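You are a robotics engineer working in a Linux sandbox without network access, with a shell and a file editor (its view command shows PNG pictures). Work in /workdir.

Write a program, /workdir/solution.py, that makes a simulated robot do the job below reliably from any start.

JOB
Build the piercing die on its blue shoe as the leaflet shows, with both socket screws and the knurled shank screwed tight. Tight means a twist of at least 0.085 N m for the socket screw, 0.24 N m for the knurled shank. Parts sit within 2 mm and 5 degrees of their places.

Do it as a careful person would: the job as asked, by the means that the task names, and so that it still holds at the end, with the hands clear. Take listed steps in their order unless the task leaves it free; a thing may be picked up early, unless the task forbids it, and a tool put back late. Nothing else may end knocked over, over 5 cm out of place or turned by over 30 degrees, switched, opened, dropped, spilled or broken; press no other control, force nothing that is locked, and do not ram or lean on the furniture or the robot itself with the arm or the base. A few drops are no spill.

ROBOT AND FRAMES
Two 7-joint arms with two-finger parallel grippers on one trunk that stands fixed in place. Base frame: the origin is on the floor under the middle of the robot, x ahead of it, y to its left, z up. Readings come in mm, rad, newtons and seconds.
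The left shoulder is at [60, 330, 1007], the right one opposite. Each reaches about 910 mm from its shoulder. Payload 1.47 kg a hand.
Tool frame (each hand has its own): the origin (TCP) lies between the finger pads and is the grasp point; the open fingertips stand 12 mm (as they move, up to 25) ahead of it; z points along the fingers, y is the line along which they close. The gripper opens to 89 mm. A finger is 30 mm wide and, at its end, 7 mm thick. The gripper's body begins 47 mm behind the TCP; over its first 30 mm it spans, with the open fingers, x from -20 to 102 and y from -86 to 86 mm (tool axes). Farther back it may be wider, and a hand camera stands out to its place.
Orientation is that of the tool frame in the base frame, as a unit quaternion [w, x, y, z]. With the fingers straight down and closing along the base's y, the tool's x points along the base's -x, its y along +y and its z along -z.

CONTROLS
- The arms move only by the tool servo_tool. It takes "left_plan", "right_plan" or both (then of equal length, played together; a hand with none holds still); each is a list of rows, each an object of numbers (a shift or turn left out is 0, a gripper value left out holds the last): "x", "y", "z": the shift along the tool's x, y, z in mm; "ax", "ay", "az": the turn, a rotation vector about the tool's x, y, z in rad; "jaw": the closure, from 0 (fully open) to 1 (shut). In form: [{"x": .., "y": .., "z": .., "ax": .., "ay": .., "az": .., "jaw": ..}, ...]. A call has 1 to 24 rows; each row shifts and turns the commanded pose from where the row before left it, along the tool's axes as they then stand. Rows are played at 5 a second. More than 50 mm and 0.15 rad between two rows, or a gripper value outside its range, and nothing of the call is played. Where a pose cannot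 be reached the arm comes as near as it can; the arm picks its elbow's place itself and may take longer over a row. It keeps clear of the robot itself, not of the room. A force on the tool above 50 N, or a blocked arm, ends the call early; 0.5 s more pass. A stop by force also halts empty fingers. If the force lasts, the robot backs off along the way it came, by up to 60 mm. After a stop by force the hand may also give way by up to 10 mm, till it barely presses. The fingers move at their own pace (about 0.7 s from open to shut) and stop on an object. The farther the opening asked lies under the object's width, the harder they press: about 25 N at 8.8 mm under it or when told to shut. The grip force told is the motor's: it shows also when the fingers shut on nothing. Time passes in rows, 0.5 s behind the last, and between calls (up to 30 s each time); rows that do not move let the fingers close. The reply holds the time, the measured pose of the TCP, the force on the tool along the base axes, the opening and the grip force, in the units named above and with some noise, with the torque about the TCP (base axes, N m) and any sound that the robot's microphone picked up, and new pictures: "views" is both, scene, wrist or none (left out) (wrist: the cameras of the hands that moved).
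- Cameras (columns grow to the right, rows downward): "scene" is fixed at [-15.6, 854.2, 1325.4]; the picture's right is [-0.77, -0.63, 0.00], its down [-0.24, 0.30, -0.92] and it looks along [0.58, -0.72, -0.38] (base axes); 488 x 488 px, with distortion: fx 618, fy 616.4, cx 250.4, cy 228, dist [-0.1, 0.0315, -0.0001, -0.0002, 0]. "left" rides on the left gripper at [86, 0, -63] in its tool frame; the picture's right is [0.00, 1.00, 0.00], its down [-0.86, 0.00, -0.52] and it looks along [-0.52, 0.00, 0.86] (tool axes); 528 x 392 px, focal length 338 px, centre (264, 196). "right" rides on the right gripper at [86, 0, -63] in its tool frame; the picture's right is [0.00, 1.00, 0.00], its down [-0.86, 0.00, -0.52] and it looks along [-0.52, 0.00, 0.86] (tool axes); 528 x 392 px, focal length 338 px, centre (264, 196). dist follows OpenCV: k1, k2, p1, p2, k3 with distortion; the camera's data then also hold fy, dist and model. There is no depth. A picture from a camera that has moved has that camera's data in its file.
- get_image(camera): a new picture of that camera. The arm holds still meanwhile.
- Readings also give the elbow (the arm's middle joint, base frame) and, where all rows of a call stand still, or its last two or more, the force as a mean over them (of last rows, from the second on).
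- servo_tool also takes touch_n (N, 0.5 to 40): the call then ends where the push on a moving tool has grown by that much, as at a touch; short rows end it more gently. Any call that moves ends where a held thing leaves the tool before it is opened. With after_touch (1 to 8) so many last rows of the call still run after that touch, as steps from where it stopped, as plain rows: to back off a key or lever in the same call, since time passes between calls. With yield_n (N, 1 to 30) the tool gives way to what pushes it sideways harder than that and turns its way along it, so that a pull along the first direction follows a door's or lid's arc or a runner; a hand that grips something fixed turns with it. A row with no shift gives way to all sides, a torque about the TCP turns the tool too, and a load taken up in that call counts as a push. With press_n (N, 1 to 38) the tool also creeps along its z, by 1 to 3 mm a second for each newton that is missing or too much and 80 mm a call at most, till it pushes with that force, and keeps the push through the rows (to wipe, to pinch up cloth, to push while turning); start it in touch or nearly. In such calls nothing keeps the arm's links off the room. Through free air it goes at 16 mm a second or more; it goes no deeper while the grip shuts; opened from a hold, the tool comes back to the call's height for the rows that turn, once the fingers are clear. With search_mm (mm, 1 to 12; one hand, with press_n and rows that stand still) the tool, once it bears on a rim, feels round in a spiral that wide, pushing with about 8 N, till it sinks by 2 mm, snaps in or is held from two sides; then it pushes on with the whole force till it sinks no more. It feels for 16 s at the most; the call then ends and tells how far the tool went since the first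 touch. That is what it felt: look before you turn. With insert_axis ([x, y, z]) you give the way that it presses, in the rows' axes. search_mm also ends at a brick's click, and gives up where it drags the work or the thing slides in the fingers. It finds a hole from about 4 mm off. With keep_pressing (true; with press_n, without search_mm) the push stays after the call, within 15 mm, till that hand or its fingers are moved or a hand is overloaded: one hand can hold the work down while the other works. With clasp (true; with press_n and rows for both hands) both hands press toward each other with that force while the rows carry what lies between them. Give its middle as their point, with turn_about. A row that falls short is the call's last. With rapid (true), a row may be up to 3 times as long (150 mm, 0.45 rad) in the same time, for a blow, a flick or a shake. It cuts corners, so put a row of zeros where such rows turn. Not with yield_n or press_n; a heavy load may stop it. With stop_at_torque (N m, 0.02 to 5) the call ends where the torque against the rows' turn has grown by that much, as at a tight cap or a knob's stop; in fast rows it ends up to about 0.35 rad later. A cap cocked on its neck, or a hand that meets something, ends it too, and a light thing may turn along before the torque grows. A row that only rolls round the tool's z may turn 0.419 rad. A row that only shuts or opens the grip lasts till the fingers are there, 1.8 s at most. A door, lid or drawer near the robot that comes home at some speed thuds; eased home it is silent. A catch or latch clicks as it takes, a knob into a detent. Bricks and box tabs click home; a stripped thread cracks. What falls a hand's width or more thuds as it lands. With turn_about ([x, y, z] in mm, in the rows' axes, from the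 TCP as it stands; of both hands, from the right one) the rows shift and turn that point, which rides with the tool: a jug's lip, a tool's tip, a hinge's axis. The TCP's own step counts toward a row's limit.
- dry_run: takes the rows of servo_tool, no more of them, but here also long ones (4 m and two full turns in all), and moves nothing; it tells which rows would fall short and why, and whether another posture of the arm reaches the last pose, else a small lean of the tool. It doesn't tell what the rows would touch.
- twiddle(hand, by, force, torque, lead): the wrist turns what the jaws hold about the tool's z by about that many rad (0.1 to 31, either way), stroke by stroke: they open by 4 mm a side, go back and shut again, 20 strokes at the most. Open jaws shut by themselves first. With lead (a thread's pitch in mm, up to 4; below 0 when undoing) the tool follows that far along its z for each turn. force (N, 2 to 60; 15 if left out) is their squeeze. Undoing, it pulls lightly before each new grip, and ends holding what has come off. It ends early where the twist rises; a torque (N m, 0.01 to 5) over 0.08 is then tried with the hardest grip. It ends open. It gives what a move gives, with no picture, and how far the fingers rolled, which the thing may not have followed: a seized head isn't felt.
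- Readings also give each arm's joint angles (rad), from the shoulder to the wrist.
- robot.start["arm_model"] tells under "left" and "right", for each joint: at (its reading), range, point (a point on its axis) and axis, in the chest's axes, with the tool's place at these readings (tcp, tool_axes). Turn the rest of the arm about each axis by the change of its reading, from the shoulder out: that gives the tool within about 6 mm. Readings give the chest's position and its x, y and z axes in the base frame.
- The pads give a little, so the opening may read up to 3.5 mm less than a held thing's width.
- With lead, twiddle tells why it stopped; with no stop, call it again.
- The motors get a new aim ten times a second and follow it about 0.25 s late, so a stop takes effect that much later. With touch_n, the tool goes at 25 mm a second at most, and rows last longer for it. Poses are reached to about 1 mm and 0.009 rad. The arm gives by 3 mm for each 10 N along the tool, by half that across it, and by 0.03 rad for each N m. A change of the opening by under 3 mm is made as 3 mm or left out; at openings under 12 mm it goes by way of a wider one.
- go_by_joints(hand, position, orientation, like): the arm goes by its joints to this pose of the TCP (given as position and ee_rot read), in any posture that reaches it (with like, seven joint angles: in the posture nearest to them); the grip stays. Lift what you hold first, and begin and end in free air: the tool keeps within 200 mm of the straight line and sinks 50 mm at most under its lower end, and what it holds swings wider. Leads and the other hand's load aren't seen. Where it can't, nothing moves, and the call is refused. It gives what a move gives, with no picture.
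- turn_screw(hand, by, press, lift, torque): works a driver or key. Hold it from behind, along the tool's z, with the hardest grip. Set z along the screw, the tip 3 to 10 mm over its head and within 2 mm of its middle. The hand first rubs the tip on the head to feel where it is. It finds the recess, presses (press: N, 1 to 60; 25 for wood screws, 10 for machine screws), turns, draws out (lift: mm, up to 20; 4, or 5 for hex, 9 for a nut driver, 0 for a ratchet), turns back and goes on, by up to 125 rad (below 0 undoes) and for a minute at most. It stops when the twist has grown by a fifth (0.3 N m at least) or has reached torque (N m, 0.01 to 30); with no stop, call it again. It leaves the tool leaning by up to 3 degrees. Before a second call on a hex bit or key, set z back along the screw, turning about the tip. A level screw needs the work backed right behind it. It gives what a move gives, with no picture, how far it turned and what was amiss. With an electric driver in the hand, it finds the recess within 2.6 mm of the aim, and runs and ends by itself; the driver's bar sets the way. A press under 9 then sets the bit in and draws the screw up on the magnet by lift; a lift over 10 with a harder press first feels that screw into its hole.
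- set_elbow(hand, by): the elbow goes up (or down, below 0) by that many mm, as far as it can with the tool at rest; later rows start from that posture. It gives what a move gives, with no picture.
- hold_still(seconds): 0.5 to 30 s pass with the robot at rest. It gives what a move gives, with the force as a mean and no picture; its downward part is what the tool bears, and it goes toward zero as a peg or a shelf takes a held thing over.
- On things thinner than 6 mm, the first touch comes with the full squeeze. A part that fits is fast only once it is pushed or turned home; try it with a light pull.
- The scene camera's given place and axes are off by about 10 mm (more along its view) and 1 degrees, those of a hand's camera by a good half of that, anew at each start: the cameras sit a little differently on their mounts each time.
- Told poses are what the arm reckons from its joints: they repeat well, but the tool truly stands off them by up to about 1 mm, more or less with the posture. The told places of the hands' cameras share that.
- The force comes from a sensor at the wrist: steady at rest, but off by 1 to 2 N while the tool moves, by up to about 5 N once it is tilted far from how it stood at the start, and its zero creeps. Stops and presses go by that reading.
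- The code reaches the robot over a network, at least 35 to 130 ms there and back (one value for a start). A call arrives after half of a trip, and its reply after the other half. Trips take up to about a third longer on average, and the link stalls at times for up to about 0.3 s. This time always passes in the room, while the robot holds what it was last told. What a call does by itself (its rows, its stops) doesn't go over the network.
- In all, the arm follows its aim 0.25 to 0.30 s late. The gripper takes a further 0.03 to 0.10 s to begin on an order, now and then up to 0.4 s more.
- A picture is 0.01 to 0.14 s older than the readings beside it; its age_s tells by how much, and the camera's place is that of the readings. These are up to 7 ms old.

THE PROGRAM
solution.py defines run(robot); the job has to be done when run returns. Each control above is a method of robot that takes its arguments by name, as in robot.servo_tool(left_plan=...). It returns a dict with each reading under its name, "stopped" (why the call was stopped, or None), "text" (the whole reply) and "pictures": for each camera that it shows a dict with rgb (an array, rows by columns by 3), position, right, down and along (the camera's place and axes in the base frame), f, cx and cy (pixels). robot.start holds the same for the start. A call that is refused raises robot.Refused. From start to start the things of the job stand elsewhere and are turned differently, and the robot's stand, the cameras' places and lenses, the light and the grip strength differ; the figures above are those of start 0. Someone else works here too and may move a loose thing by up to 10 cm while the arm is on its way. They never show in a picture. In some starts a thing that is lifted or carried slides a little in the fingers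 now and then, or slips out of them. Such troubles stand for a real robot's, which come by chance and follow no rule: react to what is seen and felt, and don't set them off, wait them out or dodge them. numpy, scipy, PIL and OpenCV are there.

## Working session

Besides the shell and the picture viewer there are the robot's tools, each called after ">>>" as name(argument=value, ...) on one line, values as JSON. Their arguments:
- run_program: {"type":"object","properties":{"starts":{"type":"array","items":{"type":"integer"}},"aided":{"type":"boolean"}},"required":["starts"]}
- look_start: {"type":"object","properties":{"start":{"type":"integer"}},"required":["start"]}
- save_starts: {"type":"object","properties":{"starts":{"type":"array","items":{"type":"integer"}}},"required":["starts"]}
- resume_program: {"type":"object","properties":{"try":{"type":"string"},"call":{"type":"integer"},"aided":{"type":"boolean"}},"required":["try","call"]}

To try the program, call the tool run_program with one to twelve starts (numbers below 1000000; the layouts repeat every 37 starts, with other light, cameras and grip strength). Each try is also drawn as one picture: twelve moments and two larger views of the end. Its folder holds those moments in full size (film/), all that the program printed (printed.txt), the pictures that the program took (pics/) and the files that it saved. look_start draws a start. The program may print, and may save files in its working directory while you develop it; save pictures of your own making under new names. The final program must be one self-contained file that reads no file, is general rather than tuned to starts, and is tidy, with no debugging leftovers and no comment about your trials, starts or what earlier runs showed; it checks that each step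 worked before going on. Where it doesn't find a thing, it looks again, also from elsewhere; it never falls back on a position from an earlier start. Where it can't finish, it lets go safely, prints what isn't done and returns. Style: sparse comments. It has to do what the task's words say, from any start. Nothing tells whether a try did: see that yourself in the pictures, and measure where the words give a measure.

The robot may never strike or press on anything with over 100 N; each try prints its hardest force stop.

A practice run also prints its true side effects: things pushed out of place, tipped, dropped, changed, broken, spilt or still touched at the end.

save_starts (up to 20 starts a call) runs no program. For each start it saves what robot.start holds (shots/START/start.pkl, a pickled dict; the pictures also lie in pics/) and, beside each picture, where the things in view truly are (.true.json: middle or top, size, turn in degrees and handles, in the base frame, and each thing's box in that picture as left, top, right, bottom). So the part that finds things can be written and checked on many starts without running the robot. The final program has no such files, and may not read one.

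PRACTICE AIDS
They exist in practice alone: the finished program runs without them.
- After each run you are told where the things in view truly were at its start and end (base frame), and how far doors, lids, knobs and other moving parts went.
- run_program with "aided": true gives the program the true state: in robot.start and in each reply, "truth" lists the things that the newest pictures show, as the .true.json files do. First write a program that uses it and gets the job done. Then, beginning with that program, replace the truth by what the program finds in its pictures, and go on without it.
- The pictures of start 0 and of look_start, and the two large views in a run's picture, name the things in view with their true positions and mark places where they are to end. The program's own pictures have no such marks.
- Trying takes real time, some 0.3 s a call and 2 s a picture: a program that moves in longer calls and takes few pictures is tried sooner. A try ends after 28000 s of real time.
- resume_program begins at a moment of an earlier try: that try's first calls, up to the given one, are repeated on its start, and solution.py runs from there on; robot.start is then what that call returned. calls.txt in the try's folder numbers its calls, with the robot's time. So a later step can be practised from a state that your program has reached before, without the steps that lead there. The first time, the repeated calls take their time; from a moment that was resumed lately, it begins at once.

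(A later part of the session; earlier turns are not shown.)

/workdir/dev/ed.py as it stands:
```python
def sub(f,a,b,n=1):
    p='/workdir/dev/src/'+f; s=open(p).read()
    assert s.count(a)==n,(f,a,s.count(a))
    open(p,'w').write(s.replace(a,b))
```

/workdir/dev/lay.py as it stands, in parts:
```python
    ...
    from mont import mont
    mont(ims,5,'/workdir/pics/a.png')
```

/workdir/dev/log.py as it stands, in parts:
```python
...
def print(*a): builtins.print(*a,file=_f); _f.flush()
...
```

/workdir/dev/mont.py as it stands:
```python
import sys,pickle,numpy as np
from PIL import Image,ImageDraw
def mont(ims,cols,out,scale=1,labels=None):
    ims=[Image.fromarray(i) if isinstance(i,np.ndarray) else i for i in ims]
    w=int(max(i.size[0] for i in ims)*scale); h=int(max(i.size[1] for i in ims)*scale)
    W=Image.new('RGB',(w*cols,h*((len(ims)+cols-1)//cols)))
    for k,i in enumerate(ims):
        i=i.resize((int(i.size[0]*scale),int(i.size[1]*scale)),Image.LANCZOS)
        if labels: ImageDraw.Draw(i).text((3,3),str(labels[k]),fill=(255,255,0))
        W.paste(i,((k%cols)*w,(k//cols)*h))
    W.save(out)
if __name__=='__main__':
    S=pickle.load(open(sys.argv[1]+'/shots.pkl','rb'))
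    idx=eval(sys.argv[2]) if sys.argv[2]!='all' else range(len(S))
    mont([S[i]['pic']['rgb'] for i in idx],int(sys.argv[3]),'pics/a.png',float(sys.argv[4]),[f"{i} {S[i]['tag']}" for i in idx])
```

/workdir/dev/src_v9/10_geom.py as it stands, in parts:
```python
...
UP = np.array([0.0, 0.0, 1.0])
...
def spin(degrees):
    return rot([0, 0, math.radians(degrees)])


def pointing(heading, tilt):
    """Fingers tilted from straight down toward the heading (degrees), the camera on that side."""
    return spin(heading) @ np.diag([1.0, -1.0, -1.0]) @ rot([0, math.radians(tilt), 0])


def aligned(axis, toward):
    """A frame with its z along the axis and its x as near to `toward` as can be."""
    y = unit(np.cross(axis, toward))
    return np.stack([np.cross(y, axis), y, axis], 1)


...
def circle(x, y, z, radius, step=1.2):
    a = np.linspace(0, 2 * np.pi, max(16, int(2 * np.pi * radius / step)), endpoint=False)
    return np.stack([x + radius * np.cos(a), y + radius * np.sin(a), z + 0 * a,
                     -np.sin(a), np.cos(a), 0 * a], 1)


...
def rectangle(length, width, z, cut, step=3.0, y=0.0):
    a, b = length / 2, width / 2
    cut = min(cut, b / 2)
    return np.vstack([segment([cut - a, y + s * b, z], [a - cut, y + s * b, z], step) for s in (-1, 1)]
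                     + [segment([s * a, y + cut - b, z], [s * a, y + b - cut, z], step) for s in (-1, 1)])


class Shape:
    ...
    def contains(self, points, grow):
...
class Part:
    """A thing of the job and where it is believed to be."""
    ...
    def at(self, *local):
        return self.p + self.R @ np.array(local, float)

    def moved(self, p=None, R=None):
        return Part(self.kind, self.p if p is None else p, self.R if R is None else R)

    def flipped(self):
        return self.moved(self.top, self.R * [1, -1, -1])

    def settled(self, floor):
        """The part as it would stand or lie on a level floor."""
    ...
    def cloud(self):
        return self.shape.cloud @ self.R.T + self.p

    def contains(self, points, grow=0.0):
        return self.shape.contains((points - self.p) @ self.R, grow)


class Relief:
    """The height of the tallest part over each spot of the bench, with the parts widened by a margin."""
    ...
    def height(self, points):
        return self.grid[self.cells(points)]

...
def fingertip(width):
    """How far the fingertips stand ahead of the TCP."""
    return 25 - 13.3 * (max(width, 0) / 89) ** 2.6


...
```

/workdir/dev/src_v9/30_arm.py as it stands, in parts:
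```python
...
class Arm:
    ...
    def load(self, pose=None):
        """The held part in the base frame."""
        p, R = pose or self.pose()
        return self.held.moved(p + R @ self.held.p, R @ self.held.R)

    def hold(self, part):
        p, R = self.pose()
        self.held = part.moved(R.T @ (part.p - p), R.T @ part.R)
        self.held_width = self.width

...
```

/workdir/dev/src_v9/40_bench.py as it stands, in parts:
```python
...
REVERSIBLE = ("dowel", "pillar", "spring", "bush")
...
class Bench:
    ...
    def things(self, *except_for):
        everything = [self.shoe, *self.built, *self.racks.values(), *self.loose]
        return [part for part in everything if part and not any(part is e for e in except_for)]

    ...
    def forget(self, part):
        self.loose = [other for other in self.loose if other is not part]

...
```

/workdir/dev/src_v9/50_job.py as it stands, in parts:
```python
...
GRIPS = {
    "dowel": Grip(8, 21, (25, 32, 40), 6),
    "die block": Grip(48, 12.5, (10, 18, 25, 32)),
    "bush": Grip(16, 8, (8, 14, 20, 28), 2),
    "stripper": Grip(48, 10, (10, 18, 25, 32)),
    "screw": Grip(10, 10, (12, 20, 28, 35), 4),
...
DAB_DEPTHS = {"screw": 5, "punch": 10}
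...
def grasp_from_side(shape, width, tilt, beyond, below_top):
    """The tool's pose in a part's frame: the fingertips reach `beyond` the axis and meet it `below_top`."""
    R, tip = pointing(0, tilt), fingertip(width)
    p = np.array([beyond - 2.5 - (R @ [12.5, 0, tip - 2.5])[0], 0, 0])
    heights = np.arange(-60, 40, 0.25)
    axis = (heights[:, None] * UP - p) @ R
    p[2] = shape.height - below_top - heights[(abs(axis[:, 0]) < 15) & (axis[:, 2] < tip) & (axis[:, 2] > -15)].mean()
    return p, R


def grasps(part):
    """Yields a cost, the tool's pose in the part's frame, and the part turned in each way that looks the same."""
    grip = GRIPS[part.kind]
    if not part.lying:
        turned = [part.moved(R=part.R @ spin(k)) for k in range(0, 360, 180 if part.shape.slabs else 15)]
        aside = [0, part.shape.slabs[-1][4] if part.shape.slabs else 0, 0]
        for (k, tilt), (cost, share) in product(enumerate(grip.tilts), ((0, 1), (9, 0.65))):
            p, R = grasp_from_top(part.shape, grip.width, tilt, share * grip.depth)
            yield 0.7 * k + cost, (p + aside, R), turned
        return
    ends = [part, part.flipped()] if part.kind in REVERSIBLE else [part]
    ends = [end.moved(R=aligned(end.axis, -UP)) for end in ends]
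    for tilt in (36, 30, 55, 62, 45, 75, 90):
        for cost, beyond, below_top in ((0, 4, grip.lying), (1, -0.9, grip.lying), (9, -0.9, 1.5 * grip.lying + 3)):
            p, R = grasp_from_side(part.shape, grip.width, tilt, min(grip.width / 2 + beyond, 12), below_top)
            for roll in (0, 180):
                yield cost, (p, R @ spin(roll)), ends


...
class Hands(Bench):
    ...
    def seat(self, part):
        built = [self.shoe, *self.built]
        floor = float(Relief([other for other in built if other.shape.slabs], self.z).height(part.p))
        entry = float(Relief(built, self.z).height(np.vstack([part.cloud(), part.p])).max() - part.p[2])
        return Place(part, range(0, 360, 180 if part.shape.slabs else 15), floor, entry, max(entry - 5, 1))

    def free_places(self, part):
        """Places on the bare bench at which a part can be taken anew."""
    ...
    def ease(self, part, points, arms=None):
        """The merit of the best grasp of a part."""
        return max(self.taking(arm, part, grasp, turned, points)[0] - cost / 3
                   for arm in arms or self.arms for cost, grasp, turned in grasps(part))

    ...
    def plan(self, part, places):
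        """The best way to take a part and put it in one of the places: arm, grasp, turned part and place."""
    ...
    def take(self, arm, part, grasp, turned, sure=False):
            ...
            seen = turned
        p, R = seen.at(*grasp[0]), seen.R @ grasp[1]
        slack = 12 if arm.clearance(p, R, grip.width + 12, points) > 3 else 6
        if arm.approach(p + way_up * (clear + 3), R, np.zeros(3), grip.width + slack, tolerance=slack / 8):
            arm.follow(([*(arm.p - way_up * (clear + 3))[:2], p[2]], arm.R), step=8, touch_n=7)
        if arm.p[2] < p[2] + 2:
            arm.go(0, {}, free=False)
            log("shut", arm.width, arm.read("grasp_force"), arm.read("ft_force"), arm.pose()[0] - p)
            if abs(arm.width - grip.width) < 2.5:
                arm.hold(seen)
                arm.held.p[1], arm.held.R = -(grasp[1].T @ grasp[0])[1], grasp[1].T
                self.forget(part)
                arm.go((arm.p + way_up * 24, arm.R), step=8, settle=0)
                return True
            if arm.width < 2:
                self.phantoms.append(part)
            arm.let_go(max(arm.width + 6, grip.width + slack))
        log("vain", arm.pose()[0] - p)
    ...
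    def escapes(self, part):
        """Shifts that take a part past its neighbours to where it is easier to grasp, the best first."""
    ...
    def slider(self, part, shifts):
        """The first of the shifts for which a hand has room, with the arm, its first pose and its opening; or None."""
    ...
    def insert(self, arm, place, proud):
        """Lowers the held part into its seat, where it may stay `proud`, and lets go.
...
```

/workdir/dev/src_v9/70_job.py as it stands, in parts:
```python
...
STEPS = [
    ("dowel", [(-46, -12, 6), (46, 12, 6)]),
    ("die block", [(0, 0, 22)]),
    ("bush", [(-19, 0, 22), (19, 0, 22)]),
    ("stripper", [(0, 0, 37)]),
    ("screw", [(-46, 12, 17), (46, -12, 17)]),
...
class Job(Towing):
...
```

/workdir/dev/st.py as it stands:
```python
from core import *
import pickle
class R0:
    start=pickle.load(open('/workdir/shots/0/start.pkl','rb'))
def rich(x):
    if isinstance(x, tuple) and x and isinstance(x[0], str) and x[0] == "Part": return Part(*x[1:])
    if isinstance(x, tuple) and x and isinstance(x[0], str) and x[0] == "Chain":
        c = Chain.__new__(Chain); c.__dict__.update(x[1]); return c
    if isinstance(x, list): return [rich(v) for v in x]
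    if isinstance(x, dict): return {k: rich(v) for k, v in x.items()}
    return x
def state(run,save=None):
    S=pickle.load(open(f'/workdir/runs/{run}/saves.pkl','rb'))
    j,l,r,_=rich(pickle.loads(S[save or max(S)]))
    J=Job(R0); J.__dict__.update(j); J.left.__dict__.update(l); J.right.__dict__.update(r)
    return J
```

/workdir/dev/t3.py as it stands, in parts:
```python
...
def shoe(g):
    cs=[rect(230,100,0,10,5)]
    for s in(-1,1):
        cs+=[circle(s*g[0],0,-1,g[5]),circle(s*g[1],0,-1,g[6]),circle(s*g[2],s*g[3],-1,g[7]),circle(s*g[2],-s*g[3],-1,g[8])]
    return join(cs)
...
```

View /workdir/runs/028_start88/film.png

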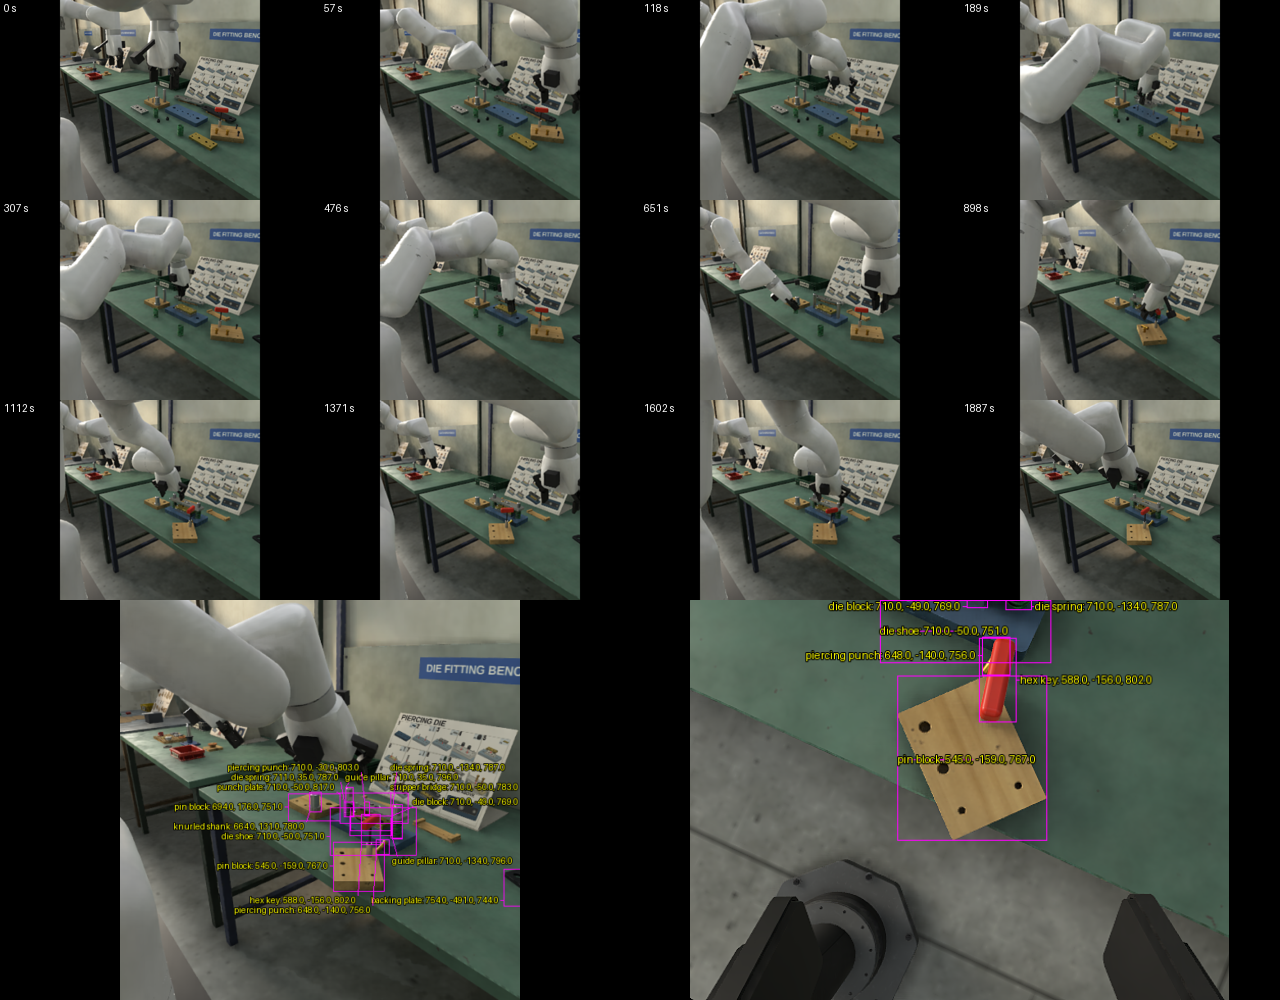

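```bash
cd /workdir; awk '$1>=327 && $1<=460' runs/028_start88/log.txt | grep -v "spot punch\|dab \|socket" | cut -c1-230; ls -la runs/028_start88
```

```text
 327   808   guess rest [871.95  68.56 746.12] [0. 0. 1.] 1.26 0.73 
 327   808   guess rest [872.05  67.96 746.69] [ 0.   -0.03  1.  ] 1.07 0.69 
 327   808 spot rest #76
 327   808 spot rest #77
 327   808 spot rest #78
 327   808 found rest [871.95  68.56 746.12] [0. 0. 1.] -169.1 T[] 
 327   808 rest [ 0.58 -0.91  0.  ] 0 
 327   808 SAVE 327 13 T[] 
 327   808 plan punch right 12 4 0.0 11.0 9.7 
 329   814 seen punch [ 0.1  -0.55  0.  ] 0.0 score 0.65 #79
 332   819 shut 13.7 28.2 [-0.6  0.3  0. ] [ 0.51 -0.23 -0.02] 
 334   822   * servo_tool stopped in row 5 (right hand): the held thing left the tool; the commanded pose is now the measured one 
 334   822 TROUBLE the punch slipped out of the fingers 
 337   828 track rack [-0.37 -0.34  0.  ] 0.1 0.94 0.94 
 337   828   guess punch [ 666.27 -288.9   765.58] [ 0.54 -0.84 -0.03] 1.16 0.63 
 337   828   guess punch [ 663.93 -285.43  766.52] [-0.55  0.84  0.02] 0.96 0.43 
 337   828 found punch [ 666.27 -288.9   765.58] [ 0.54 -0.84 -0.03] 54.5 T[] 
 337   828 plan punch none 
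 337   828 plan punch none 
 337   828 slide punch right [-48.98  75.51   0.  ] 6.5 -57 51 
 338   834 untwist right [-0.86  0.19  0.87  2.16 -0.19  0.41 -0.01] -> [ 1.38  0.64 -1.27  2.05 -0.41  0.48  1.75] 
 342   846 slid [-48.07  72.02  -7.05] [ 1.8 -2.7  8.7] 0.0 
 346   855 track rack [-31.65  49.56   0.  ] -6.3 0.87 0.33 
 346   855   guess punch [ 636.62 -234.57  766.75] [ 0.7  -0.71  0.09] 1.32 0.8 
 346   855   guess punch [ 633.94 -231.85  766.83] [-0.69  0.72 -0.08] 0.96 0.44 
 346   855 found punch [ 636.62 -234.57  766.75] [ 0.7  -0.71  0.09] -8.4 T[] 
 346   855 plan punch none 
 346   855 plan punch none 
 346   855 slide punch left [-29.96 116.2    0.  ] 6.5 -47 51 
 350   875 slid [-30.43 112.39  -8.87] [ 0.  -1.6  9.3] -0.2 
 352   879 untwist left [-0.09  0.6   0.78  1.94 -0.36 -0.05  0.06] -> [-0.17 -0.13 -0.01  2.22  0.06  0.79 -0.22] 
 357   889 track shoe [ 0.41 -0.59  0.  ] 0.0 0.68 0.68 
 357   889   guess punch [ 584.33 -156.39  745.77] [-0.03 -1.    0.06] 0.98 0.46 
 357   889   guess punch [ 585.59 -155.45  756.8 ] [-0.06 -0.88 -0.47] 0.91 0.53 
 357   889   guess punch [ 560.67 -179.71  758.62] [0. 0. 1.] 0.9 0.49 
 357   889   guess punch [ 558.79 -182.38  763.59] [0.11 0.2  0.97] 0.9 0.63 
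 357   889 found punch [ 584.33 -156.39  745.77] [-0.03 -1.    0.06] -92.0 T[] 
 357   889 plan punch right 62 -92 1 10.1 7.8 
 359   899   * servo_tool stopped in row 2 (right hand): the force on the tool passed its limit at 57 N (the readings are from after the stop); the commanded pose is now the measured one 
 360   901 untwist right [ 0.71  0.25 -0.63  1.9   0.68  1.    1.35] -> [-0.13  0.23  0.3   1.89  0.43  0.99  1.53] 
 362   906   * servo_tool stopped in row 9 (right hand): the force on the tool passed its limit at 50 N (the readings are from after the stop); the commanded pose is now the measured one 
 363   909 untwist right [-0.08  0.21  0.24  1.92  0.44  0.93  1.5 ] -> [-0.13  0.23  0.3   1.89  0.43  0.99  1.53] 
 365   912   * servo_tool stopped in row 10 (right hand): the force on the tool passed its limit at 50 N (the readings are from after the stop); the commanded pose is now the measured one 
 365   912 TROUBLE the right arm cannot get there 
 365   912 plan punch right 62 -92 1 10.1 7.8 
 366   915 seen punch [ 0.07 -0.01  0.  ] 0.05 score 0.08 #89
 370   925 track rack [0.76 0.77 0.  ] 0.3 0.07 0.07 
 370   925   guess punch [ 576.3  -196.29  764.44] [0.04 0.16 0.99] 1.02 0.68 
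 370   925   guess punch [ 576.15 -196.6   758.62] [0. 0. 1.] 0.86 0.39 
 370   925   guess punch [ 651.09 -148.31  755.98] [-0.4   0.47 -0.78] 0.85 0.43 
 370   925 found punch [ 576.3  -196.29  764.44] [0.04 0.16 0.99] 47.7 T[] 
 370   925 plan punch right 12 18 0.0 11.0 9.7 
 371   929 seen punch [1.15 0.15 0.  ] 0.0 score 0.38 #93
 374   934 shut 14.1 27.7 [-0.8  0.3 -0.2] [-0.73  0.2  -2.77] 
 376   939 inhand [1.81 0.   0.91] -2.94 0.4 #94
 376   939 die [-0.2   0.5  -0.05] -0.09 score 0.77 #95
 380   944 above [-0.38 -0.29 38.2 ] entry 38.0 early 12.9 merit 10.8 
 417  1015 inhand [-0.29 -0.    1.06] 0.24 0.73 #96
 417  1015 die [-0.11 -0.24 -0.08] 0.0 score 0.79 #97
 418  1017 above [-0.33 -0.02 40.67] entry 38.0 early 14.0 merit 10.7 
 420  1022 down [ 0.17 -0.39 14.07] [1.  1.  0.2] 
 423  1028 pressed [-0.08  0.25  4.05] [-0.4 -0.2  0.8] 
 427  1036 pinched 13.7 [ 0.21 -0.14  2.16] [-0.5  0.  -0.1] 
 432  1046 pinched 0.0 [-0.31 -0.14  2.16] [-0.4 -0.2  0.1] 
 436  1053 pressed [ 0.12  0.38 -0.33] [-2.1 -0.9  5. ] 
 438  1055 sits T[] #98
 438  1055 SAVE 438 14 T[] 
 438  1055 plan punch right 12 13 0.0 10.9 9.7 
 439  1060 seen punch [ 0.85 -0.39  0.  ] 0.0 score 0.17 #99
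 442  1065 track rack [-0.16 -0.31  0.  ] -0.6 0.02 0.02 
 456  1097   guess punch [ 648.39 -128.77  757.8 ] [ 0.42 -0.38  0.82] 0.98 0.42 
 456  1097   guess punch [ 581.17 -112.8   755.84] [-0.11 -0.13 -0.98] 0.8 0.55 
 459  1115   guess punch [ 649.46 -130.27  755.72] [ 0.49 -0.48  0.72] 1.27 0.66 
 459  1115   guess punch [ 646.62 -127.66  752.59] [-0.49  0.49 -0.72] 0.9 0.37 
 459  1115   guess punch [ 644.22 -129.76  766.3 ] [ 0.47 -0.51  0.72] 0.59 0.39 
 459  1115   guess punch [ 640.73 -125.97  762.22] [ 0.49 -0.54  0.68] 0.57 0.38 
 459  1115 found punch [ 649.46 -130.27  755.72] [ 0.49 -0.48  0.72] -37.7 T[] 
 459  1115 plan punch none 
 459  1115 plan punch none 
 459  1115 slide punch left [-42.74  42.11   0.  ] 6.5 -45 50 
total 111224
drwxr-xr-x   4 agent agent      4096 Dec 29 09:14 .
drwxr-xr-x 125 agent agent      4096 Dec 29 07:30 ..
-rw-r--r--   1 agent agent     16802 Jan  1  1970 calls.txt
drwxr-xr-x   2 agent agent      4096 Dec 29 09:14 film
-rw-r--r--   1 agent agent   1158279 Jan  1  1970 film.png
-rw-r--r--   1 agent agent     49189 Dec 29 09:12 log.txt
drwxr-xr-x   2 agent agent     20480 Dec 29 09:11 pics
-rw-r--r--   1 agent agent       414 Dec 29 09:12 printed.txt
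-rw-r--r--   1 agent agent 112335684 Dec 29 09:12 rec.pkl
-rw-r--r--   1 agent agent    165274 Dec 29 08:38 saves.pkl
-rw-r--r--   1 agent agent    113878 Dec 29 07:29 solution.py
```

```bash
cd /workdir/dev; python3 brief.py 028_start7[789] 028_start8[0-6] 2>/dev/null || true; cd ../runs; python3 ../dev/brief.py 028_start7[789] 028_start8[0-6] | grep -vE "^[0-9]+ [a-z ]+ (left|right)? ?s0\.[5-9][0-9]( z[0-9.]+)? $" | cut -c1-330
```

```text
== 028_start7[789]
== 028_start77
|tow backing plate 1 10 31 52 [ 759.37 -457.07 739.07] -123| |found backing plate [ 755.16 -452.65 743.07] [0. 0. 1.] -117.2| |found rest [ 855.17 -210.9 745.57] [0. 0. 1.] -3.4| |rest [ -2.85 -14.58 0. ] -1| 
44 dowel left H[-0.2 -1.3° 0.49] s0.59 
84 bush right S[0.3 -0.2 9.3] s0.68 
  strokes left 60.0 14 . . . . . . . . . . . 101T 44T 43T 
  strokes right 90.0 10 . . 180T . . . . 168T 2T 1T 
  strokes left 60.0 14 31T 35T 
  strokes right 90.0 10 1T 1T 
248 spring left H[-2.5 1.1° 0.91] s0.68 
259 spring right s0.69 |tow punch plate 1 10 25 0 [781.15 305.98 739.07] 105| s0.00 |found punch plate [768.83 306.03 754.06] [-0.01 0.09 1. ] -82.4| 
287 punch plate s0.73 |found rest [780.56 206.07 745.57] [0. 0. 1.] -172.9| |rest [-39.22 128.18 0. ] 10| 
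307 rest left |found rest [820.19 76.96 745.57] [0. 0. 1.] -2.7| |rest [ 0.41 -0.93 0. ] 0| 
319 punch right d d d P4.7 p s0.78 
383 shank right s0.48 z7.4 
  strokes right 75.0 7 . . . . . . . . . 102T 12T 11T |end real 4507.62 cpu 52.39|
== 028_start78
|tow backing plate -1 5.5 4 20 [ 888.95 -156.89 752.1 ] -79| |found backing plate [ 890.19 -154.33 754.48] [-0.01 -0.01 1. ] -76.9| |tow backing plate 1 5.4 40 30 [ 769.41 -493.97 739.1 ] -123| |found backing plate [ 755.47 -484.35 743.1 ] [0. 0. 1.] -110.9| |found rest [ 883.84 -143.31 745.6 ] [0. 0. 1.] -165.2| |rest [ 0.78 -1
  strokes left 60.0 14 . . . . . . . . . . . . 8T 12T 11T 
  strokes right 90.0 10 . . . . . . . 175T 1T 0T 
  strokes left 60.0 14 8T 11T 
  strokes right 90.0 10 0T 0T 
268 spring right s0.54 |tow punch plate 1 10 34 3 [786.23 409.67 739.1 ] 118| s0.00 |found punch plate [770.26 403.45 755.6 ] [-0.04 0.09 1. ] -72.5| 
296 punch plate s0.76 |found rest [802.35 319.62 745.6 ] [0. 0. 1.] -167.8| |rest [-55.18 204.77 0. ] 20| 
315 rest left |found rest [857.77 114.17 745.6 ] [0. 0. 1.] -7.2| |rest [ 0.23 -0.68 0. ] 0| 
327 punch right H[-0.8 2.2° 0.69] d d d d P4.0 p p s0.75 z3.1 
363 punch right H[0.8 1.1° 0.47] P4.5 p p s0.83 z3.2 
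  strokes right 75.0 7 . . . . . . . . . 120T 5T 5T |end real 4171.35 cpu 64.9|
== 028_start79
|tow backing plate -1 9.4 12 21 [ 805.27 -234.6 749.01] -97| |found backing plate [ 808.46 -232.69 757.16] [ 0.01 -0. 1. ] -93.9| |tow backing plate 1 9.2 34 61 [ 725.36 -540.64 740.03] -114| |found backing plate [ 726.64 -536.82 744.03] [0. 0. 1.] -112.1| |found rest [ 810.37 -212.87 746.53] [0. 0. 1.] -5.9| |rest [ -7.39 -87.5
40 rest right |found rest [ 818.08 -130.36 746.53] [0. 0. 1.] -6.5| |rest [ 0.32 -5.05 0. ] 0| 
67 dowel left H[1.5 -0.1° 0.30] s0.54 z4.3 
91 bush left S[-1.1 1.5 8.7] s0.72 
  strokes left 60.0 14 . . . . . . . . . . . . 28T 35T 34T 
  strokes right 90.0 10 . . . . . . . 163T 46T 2T 
  strokes left 60.0 14 36T 37T 
  strokes right 90.0 10 47T 1T 
285 spring right s0.00 s0.08 z4.3 |found spring [559.67 -9.93 765.03] [0. 0. 1.] 0.8| 
297 spring right s0.82 |tow punch plate 1 10 25 2 [799.63 323.97 740.03] 114| s0.00 |found punch plate [784.55 318.12 745.03] [0. 0. 1.] -78.2| 
322 punch plate s0.76 |found rest [871.84 117.7 746.53] [0. 0. 1.] -171.3| |rest [-0.27 13.42 0. ] 3| 
356 punch right H[0.1 -0.2° 0.49] s0.83 z3.4 
  strokes right 75.0 7 . . . . . . . . . 102T 7T 11T |end real 4217.62 cpu 108.93|
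== 028_start80
|tow backing plate -1 10 12 -19 [ 805.32 -280.69 749.16] -99| |found backing plate [ 807.29 -277.57 755.95] [ 0.02 -0. 1. ] -98.7| |tow backing plate 1 10 28 34 [ 738.82 -520.75 740.18] -116| |found backing plate [ 732.05 -516.62 744.18] [0. 0. 1.] -110.4| |found rest [ 809.06 -257.94 746.68] [0. 0. 1.] -7.0| |rest [-13.19 -85.9
42 rest right |found rest [ 823.66 -172.55 746.68] [0. 0. 1.] -8.5| |rest [ 1.41 -0.56 0. ] 0| 
67 dowel left D[-1.0 -2.1 0.2 0.90] s0.63 z4.5 
78 die block D[0.8 3.3 -0.2 0.94] s0.85 
110 bush right D[0.4 1.6 -0.6 0.71] s0.67 
149 screw right H[-0.7 -1.2° 0.47] s0.85 
  strokes left 60.0 14 . . . . . . . . . . . 101T 44T 8T 
  strokes right 90.0 10 . . . . . . . . 16T 24T 26T 
  strokes left 60.0 14 39T 43T 
  strokes right 90.0 10 28T 29T 
279 spring right H[-2.1 -1.8° 0.81] D[0.1 1.8 0.1 0.69] s0.71 z4.6 |tow punch plate 1 10 25 1 [819.11 286.35 740.18] 119| s0.00 |found punch plate [803.78 281.82 745.18] [0. 0. 1.] -72.8| 
303 punch plate s0.77 |found rest [876.1 107.5 746.68] [0. 0. 1.] -170.1| |rest [-7.16 25.97 0. ] 5| 
321 punch right D[0.1 2.0 -0.6 0.74] P4.3 < row 4 (right hand): the held thing left the tool; the commanded pose > p P4.5 p p P4.0 p p s0.94 z2.9 
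373 punch right H[-0.3 2.2° 0.72] P4.1 p p s0.75 
  strokes right 75.0 7 . . . . . . . . . 102T 12T 9T |end real 4400.29 cpu 90.47|
== 028_start81
|tow backing plate 1 10 31 15 [ 775.81 -463.84 739.14] -121| |found backing plate [ 764.15 -456.22 743.14] [0. 0. 1.] -111.2| |found rest [ 860.31 -210.59 745.64] [0. 0. 1.] -171.4| |rest [-0.95 -2.12 0. ] 2| 
55 die block D[-0.5 -1.7 0.3 0.97] s0.88 
69 bush left D[-0.0 1.8 -0.8 0.89] S[-0.8 -0.0 6.7] s0.85 
86 bush right D[-0.4 -1.9 0.1 0.83] s0.80 z3.7 
114 screw right H[4.2 1.1° 0.53] s0.72 z4.5 
126 screw right H[7.2 2.0° 0.39] d d d d d s0.73 
  strokes left 60.0 14 . . . . . . . . . . . . 30T 33T 37T 
  strokes right 90.0 10 D[-0.7 -1.9 0.4 0.72] 178T 157T 164T . 168T . . . 36T 40T 
  strokes left 60.0 14 D[0.9 2.8 -0.1 0.77] 31T 33T 
  strokes right 90.0 10 D[-0.9 -2.5 0.8 0.79] 1T 3T 
236 pillar left D[1.1 2.3 0.2 0.78] s0.71 
249 pillar left S[1.2 -0.7 -1.7] s0.72 
264 spring left H[-2.1 -2.7° 0.72] s0.80 
276 spring right D[-0.7 -2.2 0.3 0.77] s0.55 |tow punch plate 1 10 25 3 [788.63 316.81 739.14] 115| s0.00 |found punch plate [772.22 310.32 744.14] [0. 0. 1.] -78.2| 
306 punch plate D[-1.5 0.6 -0.1 0.58] s0.80 |found rest [843.03 116.71 745.64] [0. 0. 1.] -15.3| |rest [-6.71 1.45 0. ] -3| 
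  strokes right 75.0 7 . . . . . . . . . 99T 4T 5T |end real 4322.01 cpu 49.58|
== 028_start82
|tow backing plate 1 10 34 39 [ 750.25 -482.39 739.7 ] -120| |found backing plate [ 734.15 -473.2 743.7 ] [0. 0. 1.] -107.0| |found rest [ 815.39 -215.38 746.2 ] [0. 0. 1.] -172.8| |rest [ -1.71 -11.48 0. ] -1| 
45 dowel right H[0.8 -0.0° 0.39] s0.71 
  strokes left 60.0 14 . . . . . . . . . . . 20T 92T 36T 37T 
  strokes right 90.0 10 D[-0.2 -1.9 0.1 0.75] . . . . . . . 166T 52T 55T 
  strokes left 60.0 14 D[0.2 1.8 0.1 0.71] 35T 36T 
  strokes right 90.0 10 3T 2T 
221 pillar left D[-0.1 1.6 -0.1 0.69] s0.65 
233 pillar left H[-1.1 -0.1° 0.48] s0.72 
247 spring left H[-2.5 -2.1° 0.74] s0.66 
258 spring left s0.63 z4.3 |tow punch plate 1 10 25 -1 [806.94 255.35 739.7 ] 114| s0.00 |found punch plate [800.24 253.93 756.58] [-0.09 0.09 0.99] -69.7| 
282 punch plate s0.73 |found rest [840.06 185.89 746.2 ] [0. 0. 1.] -161.4| |rest [-26.15 132.64 0. ] 32| 
301 rest left |found rest [867. 52.34 746.2 ] [0. 0. 1.] -12.3| |rest [ 0.79 -0.9 0. ] 1| 
  strokes right 75.0 7 . . . . . . . . . 104T 13T 15T |end real 4051.95 cpu 51.09|
== 028_start83
|tow backing plate -1 10 10 5 [ 831.28 -263.79 750.2 ] -98| |found backing plate [ 834.38 -262.43 755.1 ] [-0.1 0.02 0.99] -96.3| |tow backing plate 1 10 28 35 [ 765.47 -482.66 739.85] -123| |found backing plate [ 758.79 -477.68 743.85] [0. 0. 1.] -116.3| |found rest [ 831.59 -249.05 746.35] [0. 0. 1.] -3.0| |rest [-12.04 -74.4 
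43 rest right |found rest [ 842.84 -180.1 746.35] [0. 0. 1.] -7.7| |rest [-0.79 -5.46 0. ] 0| 
68 dowel left H[2.7 -0.4° 0.70] S[-0.2 -0.5 2.5] s0.71 
146 screw right H[0.2 0.6° 0.43] s0.73 
  strokes left 60.0 14 . . . . . . . . . . . 102T 43T 38T 
  strokes right 90.0 10 . . . . . . . 171T 0T 1T 
  strokes left 60.0 14 39T 41T 
  strokes right 90.0 10 1T 0T 
282 spring right s0.00 s0.06 z4.5 |found spring [541.92 -15.56 764.85] [0. 0. 1.] -5.1| 
294 spring right s0.69 |tow punch plate 1 10 25 2 [806.05 292.29 739.85] 118| s0.00 |found punch plate [788.13 285.55 744.85] [0. 0. 1.] -75.1| 
318 punch plate s0.76 |found rest [869.62 163.57 746.35] [0. 0. 1.] -170.3| |rest [-7.43 69.58 0. ] 19| 
339 rest left |found rest [878.01 88.99 746.35] [0. 0. 1.] -9.6| |rest [ 0.96 -5.01 0. ] 0| 
  strokes right 82.5 12 . . . . . . . . 133T 21T 19T |end real 4265.08 cpu 93.67|
== 028_start84
|tow backing plate 1 10 22 14 [ 746.9 -417.02 739.64] -114| |found backing plate [ 813.66 -225.33 756.55] [0.02 0.01 1. ] -98.6| |tow backing plate 1 10 22 14 [ 746.3 -416.4 739.64] -114| |found backing plate [ 726.54 -406.5 743.64] [0. 0. 1.] -102.8| |found rest [ 814.16 -224.56 746.14] [0. 0. 1.] -8.2| |rest [0.29 1.3 0. ] 0| 
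35 dowel left S[-0.9 -0.1 -0.1] s0.76 
79 bush left D[0.1 1.5 -0.1 0.74] s0.88 
  strokes left 60.0 14 . . . . . . . . . . . 107T 53T 0T 
  strokes right 90.0 10 D[0.1 -1.8 -0.1 0.64] . . . . . . . . 5T 9T 8T 
  strokes left 60.0 14 54T 54T 
  strokes right 90.0 10 12T 13T 
272 spring left s0.80 |tow punch plate 1 10 31 4 [783.39 383.35 739.64] 118| s0.00 |found punch plate [771.35 377.67 744.64] [0. 0. 1.] -71.5| 
297 punch plate s0.72 |found rest [837.16 168.9 746.14] [0. 0. 1.] -3.7| |rest [ 7.89 34.86 0. ] 0| 
315 punch right H[0.0 0.2° 0.45] s0.58 
360 shank right s0.45 z7.7 
  strokes right 82.5 12 . . . . . . . . 160T 5T 3T |end real 4080.73 cpu 59.47|
== 028_start85
|tow backing plate 1 10 31 38 [ 765.91 -471.88 739.53] -120| |found backing plate [ 755.95 -466.05 743.53] [0. 0. 1.] -110.8| |found rest [ 821.2 -230.62 746.03] [0. 0. 1.] -178.5| |rest [ 1.7 -6.51 0. ] -1| 
  strokes left 60.0 14 . . . . . . . . . . . 97T 43T 42T 
  strokes right 90.0 10 . . . . . . . 172T 0T 0T 
  strokes left 60.0 14 37T 42T 
  strokes right 90.0 10 0T 0T 
263 spring right s0.00 |found spring [520.97 23.51 764.53] [0. 0. 1.] -19.2| 
271 spring right s0.66 |tow punch plate 1 10 28 1 [799.79 327.25 739.53] 116| s0.00 |found punch plate [788.82 322.96 744.53] [0. 0. 1.] -72.0| 
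299 punch plate s0.75 |found rest [856.43 103.14 746.03] [0. 0. 1.] -179.7| |rest [7.03 8.18 0. ] 4| 
  strokes right 75.0 7 . . . . . . . . . 102T 57T 11T |end real 3906.76 cpu 53.08|
== 028_start86
|tow backing plate 1 10 25 50 [ 766.09 -426.29 739.64] -112| |found backing plate [ 752.19 -421.44 743.64] [0. 0. 1.] -101.5| |found rest [ 815.47 -218.58 746.14] [0. 0. 1.] -172.3| |rest [-0.35 -5.32 0. ] 1| 
56 die block s0.00 s0.00 |found die block [542.67 252.29 747.14] [0. 0. 1.] -78.6| 
  strokes left 60.0 14 . . . . . . . . . . . 98T 43T 42T 
  strokes right 90.0 10 . . . . . . . 172T 0T 0T 
  strokes left 60.0 14 34T 37T 
  strokes right 90.0 10 0T 1T 
267 spring right s0.84 |tow punch plate 1 10 28 -1 [795.51 287.34 739.64] 120| s0.00 |found punch plate [775.66 278.82 744.64] [0. 0. 1.] -74.5| 
294 punch plate s0.83 |found rest [863.33 73.67 746.14] [0. 0. 1.] -172.4| |rest [-0.1 13.94 0. ] 7| 
  strokes right 75.0 7 . . . . . . . . . 100T 11T 10T |end real 3929.12 cpu 56.88|
```

```bash
cd /workdir/dev; cat core.py | head -40; cat > t29.py <<'E'
"""share of fallen poses for which a grasp is planned"""
from st import *
import glob,sys,time,collections
kinds=sys.argv[1].split(','); N=int(sys.argv[2])
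rng=np.random.default_rng(int(sys.argv[3]) if len(sys.argv)>3 else 0)
seq=[(k,l) for k,ss in STEPS for l in ss]
states=collections.defaultdict(list)
for d in sorted(glob.glob('/workdir/runs/02[78]_start*')):
    run=d.split('/')[-1]
    for save in pickle.load(open(d+'/saves.pkl','rb')):
        J=state(run,save); n=len(J.built)
        if not(run.endswith('88') and n>13): states[seq[n][0]].append((run,save))
def sample(kind):
    while True:
        run,save=states[kind][rng.integers(len(states[kind]))]
        J=state(run,save); n=len(J.built)
        old=next(p for p in J.loose if p.kind==kind); J.forget(old)
        m=old.p+np.append(rng.normal(size=2)*35,0)
        if m[0]<500: continue
        floor=float(Relief([t for t in J.things() if t.kind in('rack','shoe')],J.z).height(m))
        axis=spin(rng.uniform(0,360))[:,0]
        part=Part(kind,m-axis*old.shape.height/2,aligned(axis,-UP)).settled(floor)
        if any(t.contains(part.cloud(),-0.2).any() or part.contains(t.cloud(),-0.2).any() for t in J.things()): continue
        J.loose.insert(0,part); J.aim=Part(kind,J.shoe.at(*seq[n][1]),J.shoe.R); J.vain=[]
        return J,part,floor>J.z+5,(run,save)
if __name__=='__main__':
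  for kind in kinds:
    C=collections.Counter(); t=time.time()
    for i in range(N):
        J,part,on,_=sample(kind)
        r='direct' if J.plan(part,[J.seat(J.aim)]) else 'via' if J.plan(part,list(J.free_places(part))) else 'none'
        C[('rack ' if on else 'mat ')+r]+=1
    print(kind,dict(sorted(C.items())),'%.1fs'%((time.time()-t)/N),flush=True)
E
(python3 t29.py punch,dowel,shank 60 | grep -v "^   " > /tmp/a.txt &  python3 t29.py screw,pillar,spring,bush 50 | grep -v "^   " > /tmp/b.txt; wait); cat /tmp/a.txt /tmp/b.txt
```

```text
import glob,pickle,sys,os
_d=os.path.dirname(os.path.abspath(__file__))
for _f in sorted(glob.glob(_d+'/src/*.py')): exec(compile(open(_f).read(),_f,'exec'))
from mont import mont
np.set_printoptions(precision=2,suppress=True,linewidth=170)
def draw(view,parts,scale=3,box=None,gamma=0.7,others=()):
    im=cv2.resize((255*(view.rgb/255)**gamma).astype('u1'),None,fx=scale,fy=scale,interpolation=cv2.INTER_CUBIC)
    for part in parts:
        e=visible_edges(part,view,[o for o in others if o is not part])
        for q in view.project(e[:,:3]@part.R.T+part.p):
            cv2.circle(im,tuple(np.round(((q+0.5)*scale-0.5)*4).astype(int)),4,(255,0,0),-1,cv2.LINE_AA,2)
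    if box is not None:
        c=np.clip(view.project(box[0]),[box[1],box[2]],[528-box[1],392-box[2]]).astype(int)
        im=im[(c[1]-box[2])*scale:(c[1]+box[2])*scale,(c[0]-box[1])*scale:(c[0]+box[1])*scale]
    return im
def log(*a): pass
def recs(run):
    out=[]
    for r in pickle.load(open(f'/workdir/runs/{run}/rec.pkl','rb')):
        v=View.__new__(View); v.__dict__.update({k:r[k] for k in('rgb','focal','centre','tool_R','tcp','width','mount')})
        v.image=cv2.GaussianBlur(16*np.sqrt(v.rgb.astype(np.float32)+6),(0,0),0.6)
        out.append((r['tag'],v,[Part(*p) for p in r['parts']]))
    return out
def truth(*a): return ''
def dev_mode(*a): return False
def dev(*a): return False
def dev_torque(*a): pass
def dev_save(*a): pass
def dev_load(*a): return False
punch {'mat direct': 6, 'mat none': 8, 'rack direct': 12, 'rack none': 26, 'rack via': 8} 0.1s
dowel {'mat direct': 10, 'mat none': 6, 'mat via': 3, 'rack direct': 31, 'rack none': 8, 'rack via': 2} 0.2s
shank {'mat direct': 8, 'mat none': 7, 'mat via': 1, 'rack direct': 31, 'rack none': 6, 'rack via': 7} 0.2s
screw {'mat direct': 4, 'mat none': 13, 'mat via': 2, 'rack direct': 9, 'rack none': 14, 'rack via': 8} 0.1s
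pillar {'mat direct': 4, 'mat none': 1, 'mat via': 1, 'rack direct': 31, 'rack none': 3, 'rack via': 10} 0.2s
spring {'mat direct': 50} 0.7s
bush {'mat none': 3, 'mat via': 47} 0.5s
```

```bash
cd /workdir/dev; cat > t30.py <<'E'
import sys
sys.argv=[sys.argv[0],'punch,screw','60']
from t29 import *
import core,t29
G=Job.plan.__globals__
def side(shape, width, tilt, beyond, below_top):
    R, tip = pointing(0, tilt), fingertip(width)
    p = np.array([beyond - 2.5 - (R @ [math.copysign(12.5,90.1-tilt), 0, tip - 2.5])[0], 0, 0])
    heights = np.arange(-60, 60, 0.25)
    axis = (heights[:, None] * UP - p) @ R
    p[2] = shape.height - below_top - heights[(abs(axis[:, 0]) < 15) & (axis[:, 2] < tip) & (axis[:, 2] > -15)].mean()
    return p, R
old=G['grasps']
def make(tilts,body,rolls):
    def grasps(part):
        yield from old(part)
        if not part.lying: return
        grip=GRIPS[part.kind]; sh=part.shape
        ends = [part, part.flipped()] if part.kind in REVERSIBLE else [part]
        for roll in rolls:
            E=[e.moved(R=aligned(e.axis,-UP)@spin(roll)) for e in ends]
            lose=(grip.width/2+10.5)*math.sin(math.radians(abs(roll)))
            for tilt in tilts:
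                spots=[(grip.width/2,grip.lying)]+([(sh.body[0]+0.9,sh.height*0.55),(sh.body[0],sh.height-6)] if body else [])
                for r,below in spots:
                    if r-0.9-lose<1.5: continue
                    p,R=side(sh,grip.width,tilt,r-0.9-lose,below)
                    for k in (0,180): yield 12,(p,R@spin(k)),E
    return grasps
T=(36,55,75,90,105,125,144)
for kind in ('punch','screw','dowel'):
    S=[sample(kind) for _ in range(80)]
    for name,g in (('old',old),('tilts',make(T,0,[0])),('body',make(T[:4],1,[0])),('tilts+body',make(T,1,[0])),('all',make(T,1,[0,-10,10]))):
        G['grasps']=g; C=collections.Counter()
        for J,part,on,_ in S:
            r='direct' if J.plan(part,[J.seat(J.aim)]) else 'via' if J.plan(part,list(J.free_places(part))) else 'none'
            if r=='none' and J.ease(part,J.cloud(part))>-4: r='noput'
            C[('rack ' if on else 'mat ')+r]+=1
        print(kind,name,dict(sorted(C.items())),flush=True)
E
python3 t30.py
```

```text
punch old {'mat direct': 10, 'mat none': 11, 'rack direct': 16, 'rack none': 33, 'rack noput': 2, 'rack via': 8}
punch tilts {'mat direct': 10, 'mat none': 11, 'rack direct': 16, 'rack none': 23, 'rack via': 20}
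punch body {'mat direct': 10, 'mat none': 7, 'mat via': 4, 'rack direct': 16, 'rack none': 24, 'rack noput': 1, 'rack via': 18}
punch tilts+body {'mat direct': 10, 'mat none': 7, 'mat via': 4, 'rack direct': 16, 'rack none': 15, 'rack via': 28}
punch all {'mat direct': 10, 'mat none': 6, 'mat via': 5, 'rack direct': 18, 'rack none': 10, 'rack via': 31}
screw old {'mat direct': 14, 'mat none': 12, 'mat via': 1, 'rack direct': 19, 'rack none': 18, 'rack noput': 9, 'rack via': 7}
screw tilts {'mat direct': 14, 'mat none': 11, 'mat via': 2, 'rack direct': 19, 'rack none': 15, 'rack noput': 4, 'rack via': 15}
screw body {'mat direct': 14, 'mat none': 5, 'mat via': 8, 'rack direct': 19, 'rack none': 7, 'rack noput': 1, 'rack via': 26}
screw tilts+body {'mat direct': 14, 'mat none': 5, 'mat via': 8, 'rack direct': 19, 'rack none': 5, 'rack noput': 1, 'rack via': 28}
screw all {'mat direct': 14, 'mat none': 5, 'mat via': 8, 'rack direct': 19, 'rack none': 5, 'rack noput': 1, 'rack via': 28}
dowel old {'mat direct': 15, 'mat none': 6, 'mat noput': 1, 'mat via': 1, 'rack direct': 46, 'rack none': 5, 'rack noput': 1, 'rack via': 5}
dowel tilts {'mat direct': 15, 'mat none': 6, 'mat via': 2, 'rack direct': 46, 'rack none': 4, 'rack noput': 1, 'rack via': 6}
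dowel body {'mat direct': 15, 'mat none': 6, 'mat via': 2, 'rack direct': 46, 'rack none': 4, 'rack noput': 1, 'rack via': 6}
dowel tilts+body {'mat direct': 15, 'mat none': 6, 'mat via': 2, 'rack direct': 46, 'rack none': 4, 'rack noput': 1, 'rack via': 6}
dowel all {'mat direct': 15, 'mat none': 6, 'mat via': 2, 'rack direct': 46, 'rack none': 4, 'rack noput': 1, 'rack via': 6}
```

```bash
cd /workdir/dev; python3 - <<'E'
from ed import sub
sub('50_job.py','''    p = np.array([beyond - 2.5 - (R @ [12.5, 0, tip - 2.5])[0], 0, 0])
    heights = np.arange(-60, 40, 0.25)
''','''    p = np.array([beyond - 2.5 - 12.5 * abs(R[0, 0]) - (tip - 2.5) * R[0, 2], 0, 0])
    heights = np.arange(-60, 60, 0.25)
''')
sub('50_job.py','''    for tilt in (36, 30, 55, 62, 45, 75, 90):
        for cost, beyond, below_top in ((0, 4, grip.lying), (1, -0.9, grip.lying), (9, -0.9, 1.5 * grip.lying + 3)):
            p, R = grasp_from_side(part.shape, grip.width, tilt, min(grip.width / 2 + beyond, 12), below_top)
            for roll in (0, 180):
                yield cost, (p, R @ spin(roll)), ends
''','''    half, tilts = grip.width / 2, (36, 30, 55, 62, 45, 75, 90) + (105, 125, 144) * (len(ends) == 1)
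    spots = [(0, half + 4, grip.lying), (1, half - 0.9, grip.lying), (9, half - 0.9, 1.5 * grip.lying + 3)]
    if part.kind in DAB_DEPTHS:
        spots += [(cost, part.shape.body[0], k * part.shape.height) for cost, k in ((3, 0.62), (6, 0.85))]
    for tilt, (cost, beyond, below_top), roll in product(tilts, spots, (0, 180)):
        p, R = grasp_from_side(part.shape, grip.width, tilt, min(beyond, 12), below_top)
        yield cost, (p, R @ spin(roll)), ends
''')
sub('50_job.py','''            if abs(arm.width - grip.width) < 2.5:
                arm.hold(seen)''','''            if (2 * part.shape.body[0] if part.lying else grip.width) - 2.5 < arm.width < grip.width + 2.5:
                arm.hold(seen)''')
E
cat > t31.py <<'E'
import sys
kind=sys.argv[1]; M=int(sys.argv[2]); sys.argv=[sys.argv[0],kind,'60']
from t29 import *
ims=[]; C=collections.Counter()
while len(ims)<M:
    J,part,on,w=sample(kind)
    pl=J.plan(part,[J.seat(J.aim)]) or J.plan(part,list(J.free_places(part)))
    C[bool(pl)]+=1
    if pl: continue
    way=J.slider(part,J.escapes(part))
    im=np.full((330,330,3),255,np.uint8); c=part.middle
    px=lambda q:np.round(np.stack([165-(q[...,1]-c[1]),165-(q[...,0]-c[0])],-1)).astype(np.int32)
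    for t in sorted(J.things(),key=lambda t:t.cloud()[:,2].max()):
        h=int(np.clip(230-(t.cloud()[:,2].max()-740)*1.8,0,255))
        cv2.fillConvexPoly(im,cv2.convexHull(px(t.cloud())),(255,0,0) if t is part else (h,h,h))
    cv2.fillConvexPoly(im,cv2.convexHull(px(part.cloud())),(255,0,0)); cv2.circle(im,tuple(px(part.top).tolist()),3,(0,0,255),-1)
    if way:
        cv2.arrowedLine(im,tuple(px(c).tolist()),tuple(px(c+way[0]).tolist()),(0,160,0),2)
        cv2.putText(im,'%s %.0f t%.0f'%(way[1].side,way[4],math.degrees(math.acos(-way[3][2,2]))),(5,320),0,0.5,(0,0,0))
    cv2.rectangle(im,(0,0),(329,329),(0,0,0))
    ims.append(im)
print(C)
cv2.imwrite('/workdir/pics/a.png',np.vstack([np.hstack(ims[i:i+5]) for i in range(0,M,5)])[...,::-1])
E
python3 t31.py punch 20
```

```text
Counter({True: 51, False: 20})
```

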